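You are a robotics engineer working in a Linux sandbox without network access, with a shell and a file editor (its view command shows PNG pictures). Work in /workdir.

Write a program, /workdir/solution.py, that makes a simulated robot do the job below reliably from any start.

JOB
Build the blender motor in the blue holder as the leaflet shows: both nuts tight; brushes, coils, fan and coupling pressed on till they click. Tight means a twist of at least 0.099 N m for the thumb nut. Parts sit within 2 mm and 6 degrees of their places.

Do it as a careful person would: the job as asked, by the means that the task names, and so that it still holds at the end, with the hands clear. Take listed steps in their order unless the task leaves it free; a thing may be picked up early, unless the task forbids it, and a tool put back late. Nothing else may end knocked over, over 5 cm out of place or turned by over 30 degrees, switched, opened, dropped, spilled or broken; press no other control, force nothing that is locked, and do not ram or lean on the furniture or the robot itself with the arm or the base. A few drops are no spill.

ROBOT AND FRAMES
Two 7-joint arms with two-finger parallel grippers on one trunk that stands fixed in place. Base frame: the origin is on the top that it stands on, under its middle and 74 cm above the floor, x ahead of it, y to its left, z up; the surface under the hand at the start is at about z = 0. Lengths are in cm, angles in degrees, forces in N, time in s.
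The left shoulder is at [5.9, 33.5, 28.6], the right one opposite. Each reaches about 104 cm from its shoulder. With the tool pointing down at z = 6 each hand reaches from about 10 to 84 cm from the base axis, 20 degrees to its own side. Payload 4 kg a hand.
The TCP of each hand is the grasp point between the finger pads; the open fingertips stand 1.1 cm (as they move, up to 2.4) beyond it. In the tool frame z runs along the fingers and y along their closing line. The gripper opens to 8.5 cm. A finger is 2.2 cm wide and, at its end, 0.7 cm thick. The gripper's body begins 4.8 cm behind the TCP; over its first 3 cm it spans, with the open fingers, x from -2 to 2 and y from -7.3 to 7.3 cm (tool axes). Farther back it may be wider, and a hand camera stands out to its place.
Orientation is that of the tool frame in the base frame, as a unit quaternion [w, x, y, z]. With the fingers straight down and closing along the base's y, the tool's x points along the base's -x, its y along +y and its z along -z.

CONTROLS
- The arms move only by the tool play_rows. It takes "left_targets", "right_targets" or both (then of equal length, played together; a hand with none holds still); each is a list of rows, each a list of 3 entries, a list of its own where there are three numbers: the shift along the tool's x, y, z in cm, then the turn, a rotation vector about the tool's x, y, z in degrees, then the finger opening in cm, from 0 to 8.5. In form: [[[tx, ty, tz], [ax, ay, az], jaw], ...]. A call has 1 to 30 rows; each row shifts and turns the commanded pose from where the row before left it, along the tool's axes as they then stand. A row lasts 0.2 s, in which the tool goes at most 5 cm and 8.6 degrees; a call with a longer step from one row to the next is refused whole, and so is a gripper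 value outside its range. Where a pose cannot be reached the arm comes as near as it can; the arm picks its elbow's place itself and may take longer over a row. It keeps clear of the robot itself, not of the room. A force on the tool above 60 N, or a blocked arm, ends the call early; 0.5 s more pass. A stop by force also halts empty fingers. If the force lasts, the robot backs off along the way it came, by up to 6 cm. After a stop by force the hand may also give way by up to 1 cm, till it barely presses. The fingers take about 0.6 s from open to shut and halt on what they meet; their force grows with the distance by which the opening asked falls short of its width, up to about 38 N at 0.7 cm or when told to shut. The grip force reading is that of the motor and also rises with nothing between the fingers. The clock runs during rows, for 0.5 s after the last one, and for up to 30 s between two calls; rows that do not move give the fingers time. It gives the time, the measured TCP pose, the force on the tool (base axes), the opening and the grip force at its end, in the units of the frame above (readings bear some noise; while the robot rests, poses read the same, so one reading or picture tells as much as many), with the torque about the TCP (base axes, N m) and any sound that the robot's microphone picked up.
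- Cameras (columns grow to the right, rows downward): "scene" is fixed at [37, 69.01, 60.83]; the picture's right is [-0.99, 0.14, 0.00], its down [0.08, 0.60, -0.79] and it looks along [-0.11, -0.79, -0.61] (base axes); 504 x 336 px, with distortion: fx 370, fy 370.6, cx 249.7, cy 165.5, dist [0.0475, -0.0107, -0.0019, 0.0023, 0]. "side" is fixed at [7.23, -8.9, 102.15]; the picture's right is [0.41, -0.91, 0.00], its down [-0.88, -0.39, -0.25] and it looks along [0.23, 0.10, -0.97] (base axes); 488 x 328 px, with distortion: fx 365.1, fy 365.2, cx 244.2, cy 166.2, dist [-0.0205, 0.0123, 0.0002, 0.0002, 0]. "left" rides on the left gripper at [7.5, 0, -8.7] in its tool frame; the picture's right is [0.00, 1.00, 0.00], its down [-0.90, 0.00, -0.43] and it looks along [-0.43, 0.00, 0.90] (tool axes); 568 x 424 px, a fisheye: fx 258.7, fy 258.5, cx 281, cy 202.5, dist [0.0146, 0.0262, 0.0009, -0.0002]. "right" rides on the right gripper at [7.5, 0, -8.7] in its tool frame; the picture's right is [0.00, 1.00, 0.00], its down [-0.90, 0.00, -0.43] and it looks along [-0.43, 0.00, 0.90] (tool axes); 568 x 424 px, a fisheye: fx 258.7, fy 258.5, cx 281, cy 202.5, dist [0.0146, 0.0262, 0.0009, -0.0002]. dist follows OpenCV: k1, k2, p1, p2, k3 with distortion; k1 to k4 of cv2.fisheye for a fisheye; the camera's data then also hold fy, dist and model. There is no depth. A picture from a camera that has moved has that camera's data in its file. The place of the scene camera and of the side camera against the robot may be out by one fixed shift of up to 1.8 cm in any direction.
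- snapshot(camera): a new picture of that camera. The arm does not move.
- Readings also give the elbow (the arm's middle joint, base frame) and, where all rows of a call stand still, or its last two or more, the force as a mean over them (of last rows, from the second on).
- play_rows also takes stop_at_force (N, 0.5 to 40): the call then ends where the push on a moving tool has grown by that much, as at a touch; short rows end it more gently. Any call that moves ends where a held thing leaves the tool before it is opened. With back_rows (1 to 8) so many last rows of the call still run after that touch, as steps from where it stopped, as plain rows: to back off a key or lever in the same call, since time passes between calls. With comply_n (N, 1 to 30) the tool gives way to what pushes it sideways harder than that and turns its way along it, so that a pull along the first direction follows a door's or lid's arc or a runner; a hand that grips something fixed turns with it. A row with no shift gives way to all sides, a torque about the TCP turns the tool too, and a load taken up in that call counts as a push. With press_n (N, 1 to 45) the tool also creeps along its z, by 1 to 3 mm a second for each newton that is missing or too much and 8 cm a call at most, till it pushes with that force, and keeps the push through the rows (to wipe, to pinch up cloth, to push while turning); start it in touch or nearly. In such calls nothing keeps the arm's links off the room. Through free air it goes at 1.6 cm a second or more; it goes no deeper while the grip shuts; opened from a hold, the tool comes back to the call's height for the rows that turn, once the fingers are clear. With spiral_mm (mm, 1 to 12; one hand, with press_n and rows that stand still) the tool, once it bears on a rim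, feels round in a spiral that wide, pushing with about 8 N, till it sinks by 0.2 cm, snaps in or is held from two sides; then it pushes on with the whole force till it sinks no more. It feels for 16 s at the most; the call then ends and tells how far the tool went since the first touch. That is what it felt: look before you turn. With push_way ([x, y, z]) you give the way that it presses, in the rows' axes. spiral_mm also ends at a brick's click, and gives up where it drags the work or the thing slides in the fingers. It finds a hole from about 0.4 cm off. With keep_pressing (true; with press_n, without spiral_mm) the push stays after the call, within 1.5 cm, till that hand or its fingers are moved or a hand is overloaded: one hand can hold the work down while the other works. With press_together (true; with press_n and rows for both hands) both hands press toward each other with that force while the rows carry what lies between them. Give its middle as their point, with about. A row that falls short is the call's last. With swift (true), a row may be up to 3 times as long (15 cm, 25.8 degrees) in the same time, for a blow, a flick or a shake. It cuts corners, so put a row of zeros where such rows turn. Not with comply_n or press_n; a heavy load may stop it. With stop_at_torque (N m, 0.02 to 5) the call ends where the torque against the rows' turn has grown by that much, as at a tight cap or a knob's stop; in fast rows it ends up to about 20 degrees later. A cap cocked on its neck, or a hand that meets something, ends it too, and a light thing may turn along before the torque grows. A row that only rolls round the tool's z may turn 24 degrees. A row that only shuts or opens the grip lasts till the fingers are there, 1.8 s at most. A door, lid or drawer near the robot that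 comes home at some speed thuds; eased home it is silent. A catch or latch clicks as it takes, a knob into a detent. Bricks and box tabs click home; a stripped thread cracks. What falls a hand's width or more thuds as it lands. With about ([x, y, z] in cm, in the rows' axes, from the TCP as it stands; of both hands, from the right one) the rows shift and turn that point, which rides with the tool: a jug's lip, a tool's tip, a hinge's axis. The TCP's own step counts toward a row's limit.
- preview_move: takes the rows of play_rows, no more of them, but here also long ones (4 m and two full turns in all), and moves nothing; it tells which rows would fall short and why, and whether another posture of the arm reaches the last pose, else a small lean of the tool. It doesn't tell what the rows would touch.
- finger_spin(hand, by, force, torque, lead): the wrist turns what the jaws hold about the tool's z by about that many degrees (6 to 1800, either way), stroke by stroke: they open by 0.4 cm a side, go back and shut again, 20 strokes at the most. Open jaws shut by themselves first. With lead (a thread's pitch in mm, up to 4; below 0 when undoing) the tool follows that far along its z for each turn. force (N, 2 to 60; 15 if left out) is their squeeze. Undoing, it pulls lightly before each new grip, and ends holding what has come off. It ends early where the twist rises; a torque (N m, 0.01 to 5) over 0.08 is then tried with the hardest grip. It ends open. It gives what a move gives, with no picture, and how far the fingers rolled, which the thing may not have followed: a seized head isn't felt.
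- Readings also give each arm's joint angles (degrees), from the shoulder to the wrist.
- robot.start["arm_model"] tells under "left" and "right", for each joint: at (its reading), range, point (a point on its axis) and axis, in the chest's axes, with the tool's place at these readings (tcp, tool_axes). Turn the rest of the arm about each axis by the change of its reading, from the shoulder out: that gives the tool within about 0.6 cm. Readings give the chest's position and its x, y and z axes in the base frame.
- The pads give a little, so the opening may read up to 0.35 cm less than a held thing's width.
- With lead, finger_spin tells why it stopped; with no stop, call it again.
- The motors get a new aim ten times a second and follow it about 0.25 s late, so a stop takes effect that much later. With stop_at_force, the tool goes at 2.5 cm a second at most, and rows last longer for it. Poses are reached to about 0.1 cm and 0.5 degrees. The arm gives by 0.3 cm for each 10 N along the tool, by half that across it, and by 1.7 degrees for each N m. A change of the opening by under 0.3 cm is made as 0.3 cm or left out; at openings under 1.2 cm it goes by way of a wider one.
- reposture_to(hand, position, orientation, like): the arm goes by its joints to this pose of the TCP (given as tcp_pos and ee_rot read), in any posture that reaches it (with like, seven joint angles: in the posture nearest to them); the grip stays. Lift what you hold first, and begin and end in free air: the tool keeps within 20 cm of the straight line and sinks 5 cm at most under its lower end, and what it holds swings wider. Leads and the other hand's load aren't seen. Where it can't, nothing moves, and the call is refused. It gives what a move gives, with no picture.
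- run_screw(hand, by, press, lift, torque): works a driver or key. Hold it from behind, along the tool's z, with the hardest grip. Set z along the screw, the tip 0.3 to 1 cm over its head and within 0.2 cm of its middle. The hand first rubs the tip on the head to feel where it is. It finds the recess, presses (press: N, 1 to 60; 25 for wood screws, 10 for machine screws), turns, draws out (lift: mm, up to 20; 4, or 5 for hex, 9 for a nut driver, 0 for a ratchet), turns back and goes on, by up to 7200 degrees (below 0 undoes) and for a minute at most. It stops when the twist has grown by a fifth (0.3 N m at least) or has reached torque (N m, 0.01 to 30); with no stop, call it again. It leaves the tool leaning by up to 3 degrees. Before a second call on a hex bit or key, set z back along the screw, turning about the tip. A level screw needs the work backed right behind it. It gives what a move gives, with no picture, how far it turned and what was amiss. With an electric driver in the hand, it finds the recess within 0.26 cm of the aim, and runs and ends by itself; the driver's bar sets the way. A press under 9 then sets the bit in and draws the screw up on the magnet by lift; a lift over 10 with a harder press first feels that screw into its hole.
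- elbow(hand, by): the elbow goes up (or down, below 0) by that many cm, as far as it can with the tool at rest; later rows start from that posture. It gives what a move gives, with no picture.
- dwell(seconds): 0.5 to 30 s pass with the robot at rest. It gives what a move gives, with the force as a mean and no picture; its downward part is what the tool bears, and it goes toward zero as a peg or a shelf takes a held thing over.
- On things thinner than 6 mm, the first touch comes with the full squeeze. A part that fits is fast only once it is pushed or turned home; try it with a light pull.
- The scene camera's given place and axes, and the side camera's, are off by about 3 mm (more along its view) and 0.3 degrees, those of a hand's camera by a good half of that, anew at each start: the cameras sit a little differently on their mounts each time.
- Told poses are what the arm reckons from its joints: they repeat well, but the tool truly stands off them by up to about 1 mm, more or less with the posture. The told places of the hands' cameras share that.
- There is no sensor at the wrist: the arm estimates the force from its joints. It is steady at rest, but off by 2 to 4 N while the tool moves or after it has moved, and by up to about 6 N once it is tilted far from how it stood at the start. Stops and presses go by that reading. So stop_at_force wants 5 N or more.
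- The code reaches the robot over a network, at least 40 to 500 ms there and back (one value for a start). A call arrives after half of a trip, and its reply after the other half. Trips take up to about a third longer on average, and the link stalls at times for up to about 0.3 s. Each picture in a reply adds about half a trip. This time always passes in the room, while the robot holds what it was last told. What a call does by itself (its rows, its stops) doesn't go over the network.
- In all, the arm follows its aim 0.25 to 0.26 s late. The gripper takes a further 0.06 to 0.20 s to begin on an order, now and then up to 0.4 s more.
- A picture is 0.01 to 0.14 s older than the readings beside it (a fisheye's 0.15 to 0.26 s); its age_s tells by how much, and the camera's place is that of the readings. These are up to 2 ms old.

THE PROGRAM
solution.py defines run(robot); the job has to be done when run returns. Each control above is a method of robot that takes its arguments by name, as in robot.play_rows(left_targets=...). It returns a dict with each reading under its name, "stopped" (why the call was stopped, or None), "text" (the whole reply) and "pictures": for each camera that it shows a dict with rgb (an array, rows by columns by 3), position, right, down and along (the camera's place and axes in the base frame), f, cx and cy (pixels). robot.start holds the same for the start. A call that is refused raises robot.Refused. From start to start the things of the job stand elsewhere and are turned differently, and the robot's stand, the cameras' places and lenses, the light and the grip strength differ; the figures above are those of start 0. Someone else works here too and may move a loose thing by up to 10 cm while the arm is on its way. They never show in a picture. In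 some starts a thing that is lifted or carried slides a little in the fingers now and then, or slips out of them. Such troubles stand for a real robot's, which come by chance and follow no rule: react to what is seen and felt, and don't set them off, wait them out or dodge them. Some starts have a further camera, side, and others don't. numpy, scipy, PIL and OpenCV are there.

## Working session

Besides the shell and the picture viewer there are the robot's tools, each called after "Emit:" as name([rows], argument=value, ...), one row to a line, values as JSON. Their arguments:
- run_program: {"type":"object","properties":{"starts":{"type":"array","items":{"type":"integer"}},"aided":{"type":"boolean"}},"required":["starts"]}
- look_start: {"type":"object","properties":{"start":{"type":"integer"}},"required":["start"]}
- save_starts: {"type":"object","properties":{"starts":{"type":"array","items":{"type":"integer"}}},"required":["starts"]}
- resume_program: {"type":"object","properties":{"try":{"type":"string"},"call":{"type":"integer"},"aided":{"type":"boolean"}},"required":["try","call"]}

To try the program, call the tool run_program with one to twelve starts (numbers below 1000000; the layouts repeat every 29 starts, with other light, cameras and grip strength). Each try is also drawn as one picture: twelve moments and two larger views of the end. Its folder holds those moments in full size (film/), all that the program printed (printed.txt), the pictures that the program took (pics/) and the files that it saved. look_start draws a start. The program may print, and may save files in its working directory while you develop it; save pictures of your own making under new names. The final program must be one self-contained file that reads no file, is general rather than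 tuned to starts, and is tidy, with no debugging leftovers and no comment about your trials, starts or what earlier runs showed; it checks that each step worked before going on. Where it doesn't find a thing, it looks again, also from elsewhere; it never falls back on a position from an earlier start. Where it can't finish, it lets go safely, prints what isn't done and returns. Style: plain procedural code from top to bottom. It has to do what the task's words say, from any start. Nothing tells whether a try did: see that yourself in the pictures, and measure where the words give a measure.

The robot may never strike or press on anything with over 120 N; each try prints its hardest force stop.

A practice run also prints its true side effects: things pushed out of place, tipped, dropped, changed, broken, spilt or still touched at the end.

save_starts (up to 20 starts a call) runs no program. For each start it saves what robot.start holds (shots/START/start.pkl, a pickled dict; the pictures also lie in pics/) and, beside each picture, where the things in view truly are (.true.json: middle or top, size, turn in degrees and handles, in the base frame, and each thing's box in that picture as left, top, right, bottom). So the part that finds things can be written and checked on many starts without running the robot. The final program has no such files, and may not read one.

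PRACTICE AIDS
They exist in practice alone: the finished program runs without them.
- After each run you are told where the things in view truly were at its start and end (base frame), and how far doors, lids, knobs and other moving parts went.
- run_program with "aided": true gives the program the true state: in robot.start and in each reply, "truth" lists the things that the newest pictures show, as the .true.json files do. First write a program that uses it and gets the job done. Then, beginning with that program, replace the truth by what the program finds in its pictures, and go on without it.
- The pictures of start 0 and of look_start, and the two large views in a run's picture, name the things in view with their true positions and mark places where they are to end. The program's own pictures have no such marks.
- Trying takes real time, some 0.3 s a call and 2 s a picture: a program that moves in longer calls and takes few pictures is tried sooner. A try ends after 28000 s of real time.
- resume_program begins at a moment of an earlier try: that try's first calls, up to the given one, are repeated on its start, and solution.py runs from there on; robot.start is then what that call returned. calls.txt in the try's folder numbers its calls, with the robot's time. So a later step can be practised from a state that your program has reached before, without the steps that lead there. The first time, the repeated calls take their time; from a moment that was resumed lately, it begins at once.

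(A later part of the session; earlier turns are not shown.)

```bash
cd /workdir/dev; cat m4_fit.py m5_arm.py
```

```text
# ---------------------------------------------------------------- fitting a shape's edges to pictures

GAMMA = 2.2


def middle(thing):
    return apply(thing['pose'], thing['shape']['middle'])


def hidden(points, eye, things):
    """Which points lie behind one of the things, seen from eye."""
    result = np.zeros(len(points), bool)
    ways, lengths = unit(eye - points), np.linalg.norm(eye - points, axis=1)
    for thing in things:
        if thing.get('kind') == 'backdrop':
            continue
        shape, offset, to_local = thing['shape'], middle(thing) - points, inverse(thing['pose'])
        along = np.maximum((offset * ways).sum(1), 0)
        index = np.flatnonzero(~result & (np.linalg.norm(offset - along[:, None] * ways, axis=1) < shape['reach']))
        gone, end = np.maximum(along - shape['reach'], 0.06), np.minimum(along + shape['reach'], lengths - 3)
        while len(index):
            room = gap(shape, apply(to_local, points[index] + gone[index, None] * ways[index]))
            result[index] = room < -0.012
            gone[index] += np.maximum(room, np.minimum(0.06 + 0.15 * gone[index], 0.25))
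            index = index[~result[index] & (gone[index] < end[index])]
    return result


def in_picture(view, points):
    pixels = project(view, points)
    height, width = view['image'].shape[:2]
    inside = (pixels > 4).all(-1) & (pixels < [width - 5, height - 5]).all(-1)
    return inside & (np.linalg.norm(pixels - view['centre'], axis=-1) < 1.05 * view['focal'][0])


def visible_edges(shape, pose, view, others):
    """The shape's edge points that the view shows."""
    eye = view['pose'][:3, 3]
    edges = shape['edges']
    facing = (unit(apply(inverse(pose), eye) - edges[:, :3]) * edges[:, 6:9]).sum(1)
    edges = edges[np.abs(facing) <= edges[:, 9]]
    points = apply(pose, edges[:, :3])
    keep = in_picture(view, points) & (np.abs((unit(eye - points) * (edges[:, 3:6] @ pose[:3, :3].T)).sum(1)) < 0.95)
    keep[keep] = ~hidden(points[keep], eye, [{'shape': shape, 'pose': pose}] + others + view['hand'])
    return edges[keep]


def edge_profiles(view, points, tangents, reach):
    """Pixels and normals of edge points, and how steeply the picture changes across them, every half pixel."""
    pixels = project(view, points)
    along = unit(project(view, points + 0.02 * tangents) - pixels)
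    across = along[:, ::-1] * [1, -1]
    offsets = np.arange(-reach - 1, reach + 1.01, 0.5)[:, None, None] * across[:, None, None]
    lines = pixels[:, None, None] + offsets + np.array([[-0.8], [0], [0.8]]) * along[:, None, None]
    light = (np.maximum(sample(view['image'], lines), 0) ** GAMMA).mean(2)
    steepness = np.linalg.norm(light[:, 2:] - light[:, :-2], axis=-1)
    return pixels, across, steepness / (GAMMA * (light.mean((1, 2))[:, None] + 0.01) ** (1 - 1 / GAMMA))


def nearest_steps(profiles):
    """For each profile the offset in pixels of its likeliest step, and how clear that is."""
    before, here, after = profiles[:, :-2], profiles[:, 1:-1], profiles[:, 2:]
    offsets = (np.arange(here.shape[1]) - here.shape[1] // 2) / 2
    merit = np.where((here >= before) & (here > after), np.sqrt(here) * np.exp(-(offsets / offsets[-1]) ** 2), 0)
    pick = np.arange(len(profiles)), merit.argmax(1)
    bend = np.minimum(before[pick] - 2 * here[pick] + after[pick], -1e-6)
    offsets = offsets[pick[1]] + np.clip(0.25 * (before[pick] - after[pick]) / bend, -0.25, 0.25)
    return offsets, (merit[pick] > 0) * here[pick] ** 2 / (here[pick] ** 2 + 0.025 ** 2)


def best_trial(slopes, profiles, slack):
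    """Of many small moves, the one that puts most edge points on steps."""
    stride, centre = len(slopes) // 500 + 1, profiles.shape[1] // 2
    slopes, profiles = slopes[::stride], profiles[::stride]
    peaks = np.pad((profiles / (maximum_filter1d(profiles, 7) + 0.025)) ** 2, ((0, 0), (1, 1)))
    random, step = np.random.default_rng(0), np.zeros((1, 6))
    for spread in (1.3, 0.5, 0.2):
        trials = np.concatenate([step, np.repeat(step, 1500 // len(step), 0) + spread * slack * random.normal(size=(1500, 6))])
        columns = np.clip(np.rint(2 * trials @ slopes.T).astype(int) + centre + 1, 0, 2 * centre + 2)
        scores = peaks[np.arange(len(peaks)), columns].mean(1) - 0.004 * ((trials / slack) ** 2).sum(1)
        step = trials[np.argsort(-scores)[:10]]
    return step[0]


def fit(shape, pose, views, slack, others=(), reach=8, axes=np.eye(3)):
    """Moves the shape till its edges lie on those in the views. Returns the pose and the share of edges that match.

    slack tells how far it is expected to be off, along the given axes and then round them; reach is the same in pixels.
    """
    slack = np.concatenate([slack[:3], np.radians(slack[3:])]) + 1e-5
    pivot, start, total = apply(pose, shape['middle']), pose, np.zeros(6)
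    for stage, reach in enumerate((reach, 2, 1.5, 1.5)):
        if stage < 2:
            seen = [(view, visible_edges(shape, pose, view, list(others))) for view in views]
            seen = [(view, edges) for view, edges in seen if len(edges) > 8]
            if not seen:
                return start, 0.0
        slopes, profiles = [], []
        for view, edges in seen:
            points = apply(pose, edges[:, :3])
            pixels, across, profile = edge_profiles(view, points, edges[:, 3:6] @ pose[:3, :3].T, reach)
            gradient = np.stack([((project(view, points + 1e-3 * axis) - pixels) * across).sum(1) for axis in axes.T], 1) * 1e3
            slopes.append(np.hstack([gradient, np.cross((points - pivot) @ axes, gradient)]))
            profiles.append(profile)
        slopes, profiles = np.concatenate(slopes), np.concatenate(profiles)
        if stage == 0:
            step = best_trial(slopes, profiles, slack)
        else:
            (offsets, clear), step = nearest_steps(profiles), np.zeros(6)
            for scale in reach * np.array([0.6, 0.4, 0.3, 0.3]):
                weighted = slopes.T * clear / (1 + ((offsets - slopes @ step) / scale) ** 2) ** 2
                step = np.linalg.solve(weighted @ slopes + np.diag(slack ** -2), weighted @ offsets - total / slack ** 2)
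        total += step
        pose = frame(pivot + axes @ total[:3]) @ turn(axes @ total[3:], np.degrees(1)) @ frame(-pivot) @ start
    return pose, np.mean(clear * np.exp(-((offsets - slopes @ step) / 0.8) ** 2))


# ---------------------------------------------------------------- the arms' geometry

HANDS = ('left', 'right')
SIDE = {'left': 1, 'right': -1}
SIGNS = {'left': np.array([-1, 1, 1, 1, 1, 1, 1]), 'right': np.array([1, 1, -1, 1, -1, 1, -1])}
LOWEST, HIGHEST = np.array([-175, 2, -175, 2, -175, 2, -175]), np.array([175, 126, 175, 145, 175, 117, 175])
UPPER_ARM, FOREARM, HAND = 42.08, 31.44, 30.95
SWIVELS = np.arange(-65, 66, 10)
READY = np.array([0, 15, 0, 55, 0, 100, 0])         # the hand high over the bench
PARKED = np.array([-75, 15, 0, 55, 0, 100, 0])      # the same, turned aside
DOWN = turn(Y, 180)

# What the program knows: the robot, its last reading, the things on the bench, and for each hand the pose and
# opening last asked for, its camera's correction and what it holds.
world = {}


class Trouble(Exception):
    """A step did not work."""


def shoulder(hand):
    return np.array([6, 33 * SIDE[hand], 28.58])


def euler_zyz(axes):
    return np.degrees([np.arctan2(axes[:, 1, 2], axes[:, 0, 2]), np.arccos(np.clip(axes[:, 2, 2], -1, 1)),
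                       np.arctan2(axes[:, 2, 1], -axes[:, 2, 0])]).T


def postures(hand, pose):
    """Joint angles that reach the pose, one set for each swivel of the elbow. The shoulder and the wrist always bend the same way."""
    to_wrist = pose[:3, 3] - HAND * pose[:3, 2] - shoulder(hand)
    span, line = np.linalg.norm(to_wrist), unit(to_wrist)
    if not 25.3 < span < 72.6:
        return None
    up, swivels = unit(Z - line[2] * line), np.radians(SWIVELS)[:, None]
    along = (span ** 2 + UPPER_ARM ** 2 - FOREARM ** 2) / (2 * span)
    elbows = along * line + np.sqrt(UPPER_ARM ** 2 - along ** 2) * (np.cos(swivels) * up + np.sin(swivels) * np.cross(line, up))
    upper, fore = unit(elbows), unit(to_wrist - elbows)
    hinge = unit(np.cross(upper, fore))
    first = euler_zyz(np.stack([np.cross(hinge, upper), hinge, upper], 2))
    last = euler_zyz(np.stack([np.cross(hinge, fore), hinge, fore], 1) @ pose[:3, :3] * [-1, -1, 1])
    return np.column_stack([first, np.degrees(np.arccos((upper * fore).sum(1))), last]) * SIGNS[hand]


def best_posture(hand, poses):
    """The strain of the easiest posture that passes through all the poses, and its joint angles at each; or infinity and None."""
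    options = [postures(hand, pose) for pose in poses]
    if any(option is None for option in options):
        return np.inf, None
    options = np.array(options)
    margin = np.minimum(options - LOWEST, HIGHEST - options)
    strain = ((np.maximum(30 - margin, 0) / 20) ** 2).sum(2) + ((options[..., [0, 2, 4, 6]] / [170, 170, 140, 300]) ** 2).sum(2)
    strain = strain.max(0) + (SWIVELS / 50) ** 2
    strain[(margin.min((0, 2)) < 3) | (np.abs(np.diff(options, axis=0)) > 60).any((0, 2))] = np.inf
    return strain.min(), options[:, strain.argmin()] if strain.min() < np.inf else None


def arm_at(hand, joints):
    """The elbow, the wrist and the tool's pose at these joint angles."""
    joints = joints * SIGNS[hand]
    upper = Rotation.from_euler('ZYZ', joints[:3], degrees=True).as_matrix()
    fore = upper @ turn(Y, joints[3])[:3, :3]
    axes = fore @ Rotation.from_euler('ZYZ', joints[4:], degrees=True).as_matrix() * [-1, -1, 1]
    elbow = shoulder(hand) + UPPER_ARM * upper[:, 2]
    wrist = elbow + FOREARM * fore[:, 2]
    return elbow, wrist, frame(wrist + HAND * axes[:, 2], axes)


# ---------------------------------------------------------------- keeping clear

def new_thing(kind, pose):
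    return {'kind': kind, 'shape': SHAPES[kind], 'pose': pose}


def hand_at(pose, opening):
    return {'shape': gripper(round(opening, 1)), 'pose': pose @ GRIPPER_AXES}


def standing(*but):
    """The things that are not in a hand."""
    left_out = list(but) + list(world['held'].values())
    return [thing for thing in world['things'] if not any(thing is other for other in left_out)]


def loose(*but):
    """The parts that are neither in a hand nor in the motor."""
    return [thing for thing in standing(*but) if thing['kind'] in GRIPS and 'place' not in thing]


def forget(part):
    """Notes that a part is no longer where it was."""
    log('forget', part['kind'], middle(part))  #dbg
    world['things'] = [thing for thing in world['things'] if thing is not part]
    world['lost'].append(part)


def lowest(body):
    return (body['shape']['skin'] @ body['pose'][2, :3]).min() + body['pose'][2, 3]


def separation(one, other):
    return gap(other['shape'], apply(inverse(other['pose']) @ one['pose'], one['shape']['skin'])).min()


def clearance(body, things, enough=1.5):
    """How far a body is from the bench and the things, as far as that is under enough."""
    least = min(enough, lowest(body))
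    for thing in things:
        if gap(body['shape'], apply(inverse(body['pose']), middle(thing))) < thing['shape']['reach'] + least:
            for one, other in ((body, thing), (thing, body)):
                points = apply(inverse(other['pose']) @ one['pose'], one['shape']['skin'])
                points = points[(np.abs(points - other['shape']['middle']) < other['shape']['half'] + max(least, 0)).all(1)]
                least = gap(other['shape'], points).min(initial=least)
        if least < 0:
            break
    return least


def arm_clearance(hand, joints):
    """How far the forearm and the wrist are from the bench and from what stands on it."""
    elbow, wrist, pose = arm_at(hand, joints)
    points = np.concatenate([np.linspace(elbow, wrist, 8), np.linspace(wrist, apply(pose, -18 * Z), 4)])
    gaps = [gap(thing['shape'], apply(inverse(thing['pose']), points)).min() for thing in standing() if thing['kind'] in BULKY]
    return min(gaps + [points[:, 2].min() - 3]) - 5


def carried_clearance(hand, pose, enough):
    """The clearance of the hand and its load at a pose."""
    least, load = clearance(hand_at(pose, opening(hand)), standing(), enough), world['held'][hand]
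    return least if load is None else clearance({'shape': load['shape'], 'pose': pose @ load['in hand']}, standing(), least)


# ---------------------------------------------------------------- moving

def tool(hand):
    reading = world['reading']
    return frame(reading[hand + '_tcp_pos'], Rotation.from_quat(np.roll(reading[hand + '_ee_rot'], -1)).as_matrix())


def opening(hand):
    return min(max(world['reading'][hand + '_gripper_width'], 0.0), 8.5)


def act(control, **arguments):
    """Calls one of the robot's controls, and keeps track of what the hands hold."""
    reply = world['reading'] = getattr(world['robot'], control)(**arguments)
    log_act(control, arguments, reply)  #dbg
    world['clicked'] |= any(sound in str(reply.get('heard')) for sound in ('snap', 'click'))
    for hand, load in world['held'].items():
        if load is not None:
            load['pose'] = tool(hand) @ load['in hand']
            if opening(hand) < load['width'] - 0.55:
                world['held'][hand], world['aim'][hand] = None, tool(hand)
                forget(load)
                raise Trouble('the %s slipped out' % load['kind'])
    return reply


def play(hand, steps, **options):
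    """Plays rows of shift and turn with the opening last asked for."""
    rows = [[list(map(float, move)), list(map(float, spin)), float(world['jaw'][hand])] for move, spin in steps]
    return act('play_rows', **{hand + '_targets': rows}, **options)


def still(count):
    return [((0, 0, 0), (0, 0, 0))] * count


def set_jaw(hand, width):
    world['jaw'][hand] = min(width, 8.5)
    play(hand, still(2))


def glide(hand, goal, step=2.5, **options):
    """Moves the tool to goal in a straight line. Returns whether it got there without a stop."""
    start = world['aim'][hand]
    way, spin = goal[:3, 3] - start[:3, 3], rotation_between(start, goal)
    count = int(max(np.linalg.norm(way) / step, np.linalg.norm(spin) / 7)) + 1
    steps = [(way @ (start @ turn(spin, k / count))[:3, :3] / count, spin / count) for k in range(count)] + still(1)
    for first in range(0, len(steps), 30):
        if play(hand, steps[first:first + 30], **options)['stopped']:
            share = np.clip((tool(hand)[:3, 3] - start[:3, 3]) @ way / (way @ way + 1e-9), 0, 1)
            goal = frame(share * way) @ start @ turn(spin, share)
            break
    astray = distance(tool(hand), goal) > 0.5 or np.linalg.norm(rotation_between(tool(hand), goal)) > 3
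    world['aim'][hand] = tool(hand) if astray else goal
    return not (astray or world['reading']['stopped'])


def swing(hand, joints, goal):
    """Takes the arm straight to the joint angles of a goal, in stages. Returns whether it got there."""
    start = np.array(world['reading'][hand + '_joint angles'])
    stages = np.linspace(start, joints, int(np.abs(joints - start).max() / 50) + 2)[1:]
    for like, pose in zip(stages, [arm_at(hand, stage)[2] for stage in stages[:-1]] + [goal]):
        quaternion = np.roll(Rotation.from_matrix(pose[:3, :3]).as_quat(), 1)
        try:
            reply = act('reposture_to', hand=hand, position=pose[:3, 3].tolist(), orientation=quaternion.tolist(), like=like.tolist())
        except world['robot'].Refused as refusal:
            log('refused', refusal, start, like, joints)  #dbg
            return False
        astray = reply['stopped'] or distance(tool(hand), pose) > 0.5
        world['aim'][hand] = tool(hand) if astray else pose
        if astray:
            return False
    return True


def raised(hand, pose, height, way=Z):
    """The pose lifted along a way to a height, and drawn toward the middle of the arm's range if it is out of reach there."""
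    lifted = frame(way / way[2] * max(height - pose[2, 3], 0)) @ pose
    outward = (lifted[:3, 3] - HAND * lifted[:3, 2] - shoulder(hand)) * [1, 1, 0]
    inward = unit(outward) * (1 if np.linalg.norm(outward) < 35 else -1)
    options = [frame(inward * amount) @ lifted for amount in range(0, 30, 2)]
    return min(options, key=lambda option: min(best_posture(hand, [option])[0], 99) + 0.3 * distance(option, lifted))


def line_is_clear(hand, start, goal, margin, at_first):
    """Whether the hand and its load keep a margin along a line. It may grow to that from a smaller one."""
    way, count = goal[:3, 3] - start[:3, 3], int(distance(start, goal) / 0.7)
    return all(carried_clearance(hand, frame(way * k / count) @ start, margin + 0.1) > min(margin, at_first + 0.04 * k) for k in range(1, count + 1))


def way_up(hand, pose, height):
    """A pose at a height to which the hand has a clear, straight way from this pose, or None."""
    for at_first in (0.2, carried_clearance(hand, pose, 0.3) - 0.2):
        for way in (Z, Z - 2 * pose[:3, 2], Z + 0.6 * X, Z + 0.6 * Y, Z - 0.6 * Y, Z - 0.6 * X):
            lifted = raised(hand, pose, height, way)
            if line_is_clear(hand, pose, lifted, 0.2, at_first):
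                return lifted
    return None


def draw_back(hand, way, least):
    """Moves the tool along a way, by least or more, till the hand and its load are well clear of everything."""
    poses = [frame(way * length) @ world['aim'][hand] for length in np.arange(least, 14)]
    goal, at_first = poses[0], clearance(hand_at(world['aim'][hand], opening(hand)), standing(), 0)
    for pose in poses:
        if clearance(hand_at(pose, opening(hand)), standing()) < at_first - 0.2:
            break
        if carried_clearance(hand, pose, 0.7) > 0.6:
            goal = pose
            break
    glide(hand, goal, 1.5)


def swing_is_clear(hand, start, goal):
    """Whether the arm can go straight from one set of joint angles to another with room to spare."""
    return all(arm_clearance(hand, joints) > 1 and carried_clearance(hand, arm_at(hand, joints)[2], 2.5) > 2
               for joints in np.linspace(start, goal, int(np.abs(goal - start).max() / 4) + 3))


def cross_bench(hand, poses):
    """Takes the tool over everything to the first pose, in a posture that also suits the others."""
    for height in (0, 20, 28, 36, 44, 52):
        here, there = way_up(hand, world['aim'][hand], height), way_up(hand, poses[0], height)
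        if here is None or there is None:
            continue
        now, nearby = np.array(world['reading'][hand + '_joint angles']), postures(hand, here)
        if nearby is not None and height:
            now = nearby[np.abs(nearby - now).max(1).argmin()]
        strain, joints = best_posture(hand, [there] + poses)
        if joints is None:
            strain, joints = best_posture(hand, [there])
        if joints is not None and swing_is_clear(hand, now, joints[0]):
            if distance(here, world['aim'][hand]) > 0.1:
                glide(hand, here, 4.0)
            if swing(hand, joints[0], there) and (distance(there, poses[0]) < 0.1 or glide(hand, poses[0], 4.0)):
                return
    raise Trouble('the %s hand found no way' % hand)


def parked(hand):
    return distance(tool(hand), arm_at(hand, PARKED)[2]) < 3


def park(hand):
    if not parked(hand):
        cross_bench(hand, [arm_at(hand, READY)[2]])
        swing(hand, PARKED, arm_at(hand, PARKED)[2])


def travel(hand, poses):
    """Gets the other arm out of the way and takes this one's tool to the first pose."""
    park(HANDS[hand == 'left'])
    if parked(hand):
        swing(hand, READY, arm_at(hand, READY)[2])
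    cross_bench(hand, poses)


# ---------------------------------------------------------------- looking

def look(hand):
    """A view from the hand's camera."""
    reply = world['robot'].snapshot(camera=hand)
    LAST_TRUTH[0] = reply.get('truth', [])  #dbg
    picture = reply['pictures'][hand]
    view = {'image': picture['rgb'].astype(np.float32) / 255, 'pose': tool(hand) @ world['mount'][hand],
            'focal': np.array([picture['f'], picture['fy']]), 'centre': np.array([picture['cx'], picture['cy']]),
            'dist': picture['dist'], 'tool': tool(hand), 'opening': opening(hand), 'hand': [hand_at(tool(hand), opening(hand))]}
    view['unblocked'] = unblocked(view, [thing for thing in standing() if thing['kind'] == 'leaflet'])
    log_view(hand, view)  #dbg
    return view


def calibrate(hand, views):
    """Finds from the finger pads in its pictures how far the camera sits off its told place, and puts the views right."""
    offsets = []
    for view in views:
        told, bare = view['tool'] @ inverse(GRIPPER_AXES), {**view, 'hand': []}
        trials = [fit(pads(view['opening']), frame(depth * view['pose'][:3, 2]) @ told, [bare], [0.14] * 3 + [0] * 3, reach=12) for depth in (-0.3, 0, 0.3)]
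        seen, quality = max(trials, key=lambda trial: trial[1])
        offsets.append((told - seen)[:3, 3] @ view['tool'][:3, :3])
        log('calibrate', hand, offsets[-1], quality)  #dbg
    world['mount'][hand] = frame(np.median(offsets, 0)) @ world['mount'][hand]
    for view in views:
        view['pose'] = view['tool'] @ world['mount'][hand]
```

Emit:
run_program(starts=[1,7,13,2], aided=true)

```text
start 1: the program ran to its end; ended at 2505 s after 1294 calls; force stops 0; side effects: none; picture: runs/030_start1/film.png
truly, at the start (base frame, cm): wound stator middle [85.0, 11.4, 2.5], turned 162.0 degrees; wound rotor middle [51.2, -9.5, 6.7], turned 177.0 degrees; brush plate middle [75.5, 14.5, 1.3], turned 162.0 degrees; bridge bracket middle [82.1, 2.3, 1.6], turned 162.0 degrees; shaft bearing middle [25.6, 13.8, 0.8], turned -157.0 degrees; long spacer middle [19.7, 11.2, 1.4], turned -157.0 degrees; short spacer middle [13.7, 8.6, 0.9], turned -157.0 degrees; shaft bearing middle [28.1, 8.1, 0.8], turned -157.0 degrees; long spacer middle [22.2, 5.5, 1.4], turned -157.0 degrees; short spacer middle [16.2, 2.9, 0.9], turned -157.0 degrees; thumb nut middle [30.6, 2.4, 1.1], turned -157.0 degrees; carbon brush middle [46.2, -15.3, 0.6], turned -144.0 degrees; choke coil middle [74.8, -7.9, 0.6], turned 101.0 degrees; thumb nut middle [24.6, -0.2, 1.1], turned -157.0 degrees; carbon brush middle [40.3, -4.1, 0.6], turned -163.0 degrees; choke coil middle [60.7, 1.6, 0.6], turned -99.0 degrees
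truly, at the end (base frame, cm): wound stator middle [50.0, 4.9, 4.4], turned 0.0 degrees; wound rotor middle [50.0, 4.9, 6.8], turned -164.0 degrees; brush plate middle [50.0, 5.0, 6.9], turned 180.0 degrees; bridge bracket middle [50.0, 5.0, 8.2], turned 180.0 degrees; shaft bearing middle [50.0, 4.9, 9.4], turned 180.0 degrees; long spacer middle [52.3, 4.9, 2.1], turned 171.0 degrees; shaft bearing middle [50.0, 4.9, 1.5], turned 151.0 degrees; long spacer middle [47.8, 5.0, 2.1], turned 134.0 degrees; short spacer middle [52.3, 4.9, 6.2], turned 180.0 degrees; thumb nut middle [52.3, 4.9, 9.7], turned 79.0 degrees; carbon brush middle [50.0, 3.1, 7.4], turned 0.0 degrees; choke coil middle [50.0, 2.8, 9.5], turned 59.0 degrees; thumb nut middle [47.8, 5.0, 9.7], turned -173.0 degrees; carbon brush middle [50.0, 6.8, 7.4], turned -1.0 degrees; choke coil middle [50.0, 7.1, 9.5], turned 15.0 degrees; cooling fan middle [50.0, 4.9, 11.4], turned 150.0 degrees
The motor is built.

start 7: the program ran to its end; ended at 3610 s after 2022 calls; force stops 0; side effects: none; picture: runs/030_start7/film.png
truly, at the start (base frame, cm): wound stator middle [76.4, 7.5, 2.5], turned 180.0 degrees; wound rotor middle [45.8, 2.0, 6.7], turned -179.0 degrees; brush plate middle [66.4, 7.5, 1.3], turned 180.0 degrees; bridge bracket middle [76.4, -2.0, 1.6], turned 180.0 degrees; shaft bearing middle [27.0, 10.2, 0.8], turned 180.0 degrees; long spacer middle [20.5, 10.2, 1.4], turned -180.0 degrees; short spacer middle [14.0, 10.2, 0.9], turned -180.0 degrees; shaft bearing middle [27.0, 4.0, 0.8], turned 180.0 degrees; long spacer middle [20.5, 4.0, 1.4], turned -180.0 degrees; short spacer middle [14.0, 4.0, 0.9], turned -180.0 degrees; thumb nut middle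 [27.0, -2.2, 1.1], turned -180.0 degrees; carbon brush middle [40.3, -8.3, 0.6], turned 141.0 degrees; choke coil middle [56.6, 9.3, 0.6], turned 152.0 degrees; thumb nut middle [20.5, -2.2, 1.1], turned -180.0 degrees; carbon brush middle [45.2, -5.9, 0.6], turned 155.0 degrees; choke coil middle [3.8, 6.6, 0.6], turned 34.0 degrees
truly, at the end (base frame, cm): wound stator middle [45.1, 10.0, 4.4], turned -180.0 degrees; wound rotor middle [45.1, 10.0, 6.8], turned -163.0 degrees; brush plate middle [45.0, 10.0, 6.9], turned -180.0 degrees; bridge bracket middle [45.0, 10.0, 8.2], turned -180.0 degrees; shaft bearing middle [45.1, 10.0, 1.5], turned 120.0 degrees; long spacer middle [42.8, 10.0, 2.1], turned 158.0 degrees; short spacer middle [42.8, 10.0, 6.2], turned -178.0 degrees; shaft bearing middle [45.1, 10.0, 9.4], turned 151.0 degrees; long spacer middle [47.3, 10.0, 2.1], turned 141.0 degrees; short spacer middle [47.3, 10.0, 6.2], turned -165.0 degrees; thumb nut middle [42.8, 10.0, 9.7], turned -178.0 degrees; carbon brush middle [45.0, 11.8, 7.4], turned 0.0 degrees; choke coil middle [45.1, 7.8, 9.5], turned -117.0 degrees; thumb nut middle [47.3, 10.0, 9.7], turned -176.0 degrees; carbon brush middle [45.0, 8.1, 7.4], turned 0.0 degrees; choke coil middle [45.0, 12.1, 9.5], turned -45.0 degrees
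The motor is built.

start 13: the program ran to its end; ended at 2592 s after 1381 calls; force stops 0; side effects: none; picture: runs/030_start13/film.png
truly, at the start (base frame, cm): wound stator middle [84.1, 9.0, 2.5], turned -179.0 degrees; wound rotor middle [53.8, 2.3, 6.7], turned 180.0 degrees; brush plate middle [74.1, 8.8, 1.3], turned -179.0 degrees; bridge bracket middle [84.4, -0.5, 1.6], turned -179.0 degrees; shaft bearing middle [37.0, 10.2, 0.8], turned 180.0 degrees; long spacer middle [30.5, 10.2, 1.4], turned -180.0 degrees; short spacer middle [24.0, 10.2, 0.9], turned -180.0 degrees; shaft bearing middle [37.0, 4.0, 0.8], turned 180.0 degrees; long spacer middle [30.5, 4.0, 1.4], turned -180.0 degrees; short spacer middle [24.0, 4.0, 0.9], turned -180.0 degrees; thumb nut middle [37.0, -2.2, 1.1], turned -180.0 degrees; carbon brush middle [62.5, 21.4, 0.6], turned 75.0 degrees; choke coil middle [28.3, -10.0, 0.6], turned -13.0 degrees; thumb nut middle [30.5, -2.2, 1.1], turned -180.0 degrees; carbon brush middle [49.2, 13.3, 1.2], turned 143.0 degrees; choke coil middle [20.3, -12.4, 0.6], turned -179.0 degrees
truly, at the end (base frame, cm): wound stator middle [55.0, 10.0, 4.4], turned 180.0 degrees; wound rotor middle [55.0, 10.0, 6.8], turned 179.0 degrees; brush plate middle [55.0, 10.0, 6.9], turned 180.0 degrees; bridge bracket middle [55.0, 10.0, 8.2], turned 180.0 degrees; shaft bearing middle [55.0, 10.0, 1.5], turned 134.0 degrees; long spacer middle [57.3, 9.9, 2.1], turned 142.0 degrees; short spacer middle [57.3, 10.0, 6.2], turned -166.0 degrees; shaft bearing middle [55.0, 10.0, 9.4], turned -166.0 degrees; long spacer middle [52.8, 10.0, 2.1], turned 171.0 degrees; short spacer middle [52.8, 10.0, 6.2], turned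 -169.0 degrees; thumb nut middle [57.3, 9.9, 9.7], turned 151.0 degrees; carbon brush middle [55.0, 8.1, 7.4], turned 0.0 degrees; choke coil middle [55.0, 12.1, 9.5], turned 15.0 degrees; thumb nut middle [52.8, 10.0, 9.7], turned 150.0 degrees; carbon brush middle [55.0, 11.8, 7.4], turned 179.0 degrees; choke coil middle [55.0, 7.8, 9.5], turned 13.0 degrees
Not fitted: coupling

start 2: the program ran to its end; ended at 3525 s after 2114 calls; force stops 0; side effects: none; picture: runs/030_start2/film.png
truly, at the start (base frame, cm): wound stator middle [81.1, 2.0, 2.5], turned 180.0 degrees; wound rotor middle [50.6, -3.1, 6.7], turned -174.0 degrees; brush plate middle [71.1, 2.1, 1.3], turned 180.0 degrees; bridge bracket middle [81.1, -7.5, 1.6], turned 180.0 degrees; shaft bearing middle [30.3, 10.6, 0.8], turned 147.0 degrees; long spacer middle [24.8, 14.1, 1.4], turned 147.0 degrees; short spacer middle [19.3, 17.6, 0.9], turned 147.0 degrees; shaft bearing middle [26.9, 5.3, 0.8], turned 147.0 degrees; long spacer middle [21.4, 8.9, 1.4], turned 147.0 degrees; short spacer middle [16.0, 12.4, 0.9], turned 147.0 degrees; thumb nut middle [23.6, 0.1, 1.1], turned 147.0 degrees; carbon brush middle [52.4, -14.3, 0.6], turned 64.0 degrees; choke coil middle [33.4, 5.3, 0.6], turned -44.0 degrees; thumb nut middle [18.1, 3.6, 1.1], turned 147.0 degrees; carbon brush middle [39.6, -12.0, 0.6], turned 180.0 degrees; choke coil middle [61.2, 14.3, 0.6], turned -130.0 degrees
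truly, at the end (base frame, cm): wound stator middle [50.0, 4.9, 4.4], turned -1.0 degrees; wound rotor middle [50.0, 5.0, 6.8], turned -160.0 degrees; brush plate middle [50.0, 4.9, 6.9], turned 180.0 degrees; bridge bracket middle [50.0, 4.9, 8.2], turned 179.0 degrees; shaft bearing middle [50.0, 5.0, 1.5], turned 93.0 degrees; long spacer middle [47.8, 5.0, 2.1], turned 123.0 degrees; short spacer middle [47.8, 5.0, 6.2], turned 147.0 degrees; shaft bearing middle [50.0, 5.0, 9.4], turned 121.0 degrees; long spacer middle [52.2, 4.9, 2.1], turned 130.0 degrees; short spacer middle [52.3, 4.9, 6.2], turned 148.0 degrees; thumb nut middle [47.8, 5.0, 9.7], turned 160.0 degrees; carbon brush middle [50.0, 6.8, 7.4], turned 179.0 degrees; choke coil middle [6.7, 1.4, 0.6], turned -150.0 degrees; thumb nut middle [52.3, 4.9, 9.7], turned 10.0 degrees; carbon brush middle [50.0, 3.1, 7.4], turned -1.0 degrees; choke coil middle [50.0, 2.8, 9.5], turned 44.0 degrees
Not fitted: coil, fan, coupling
```

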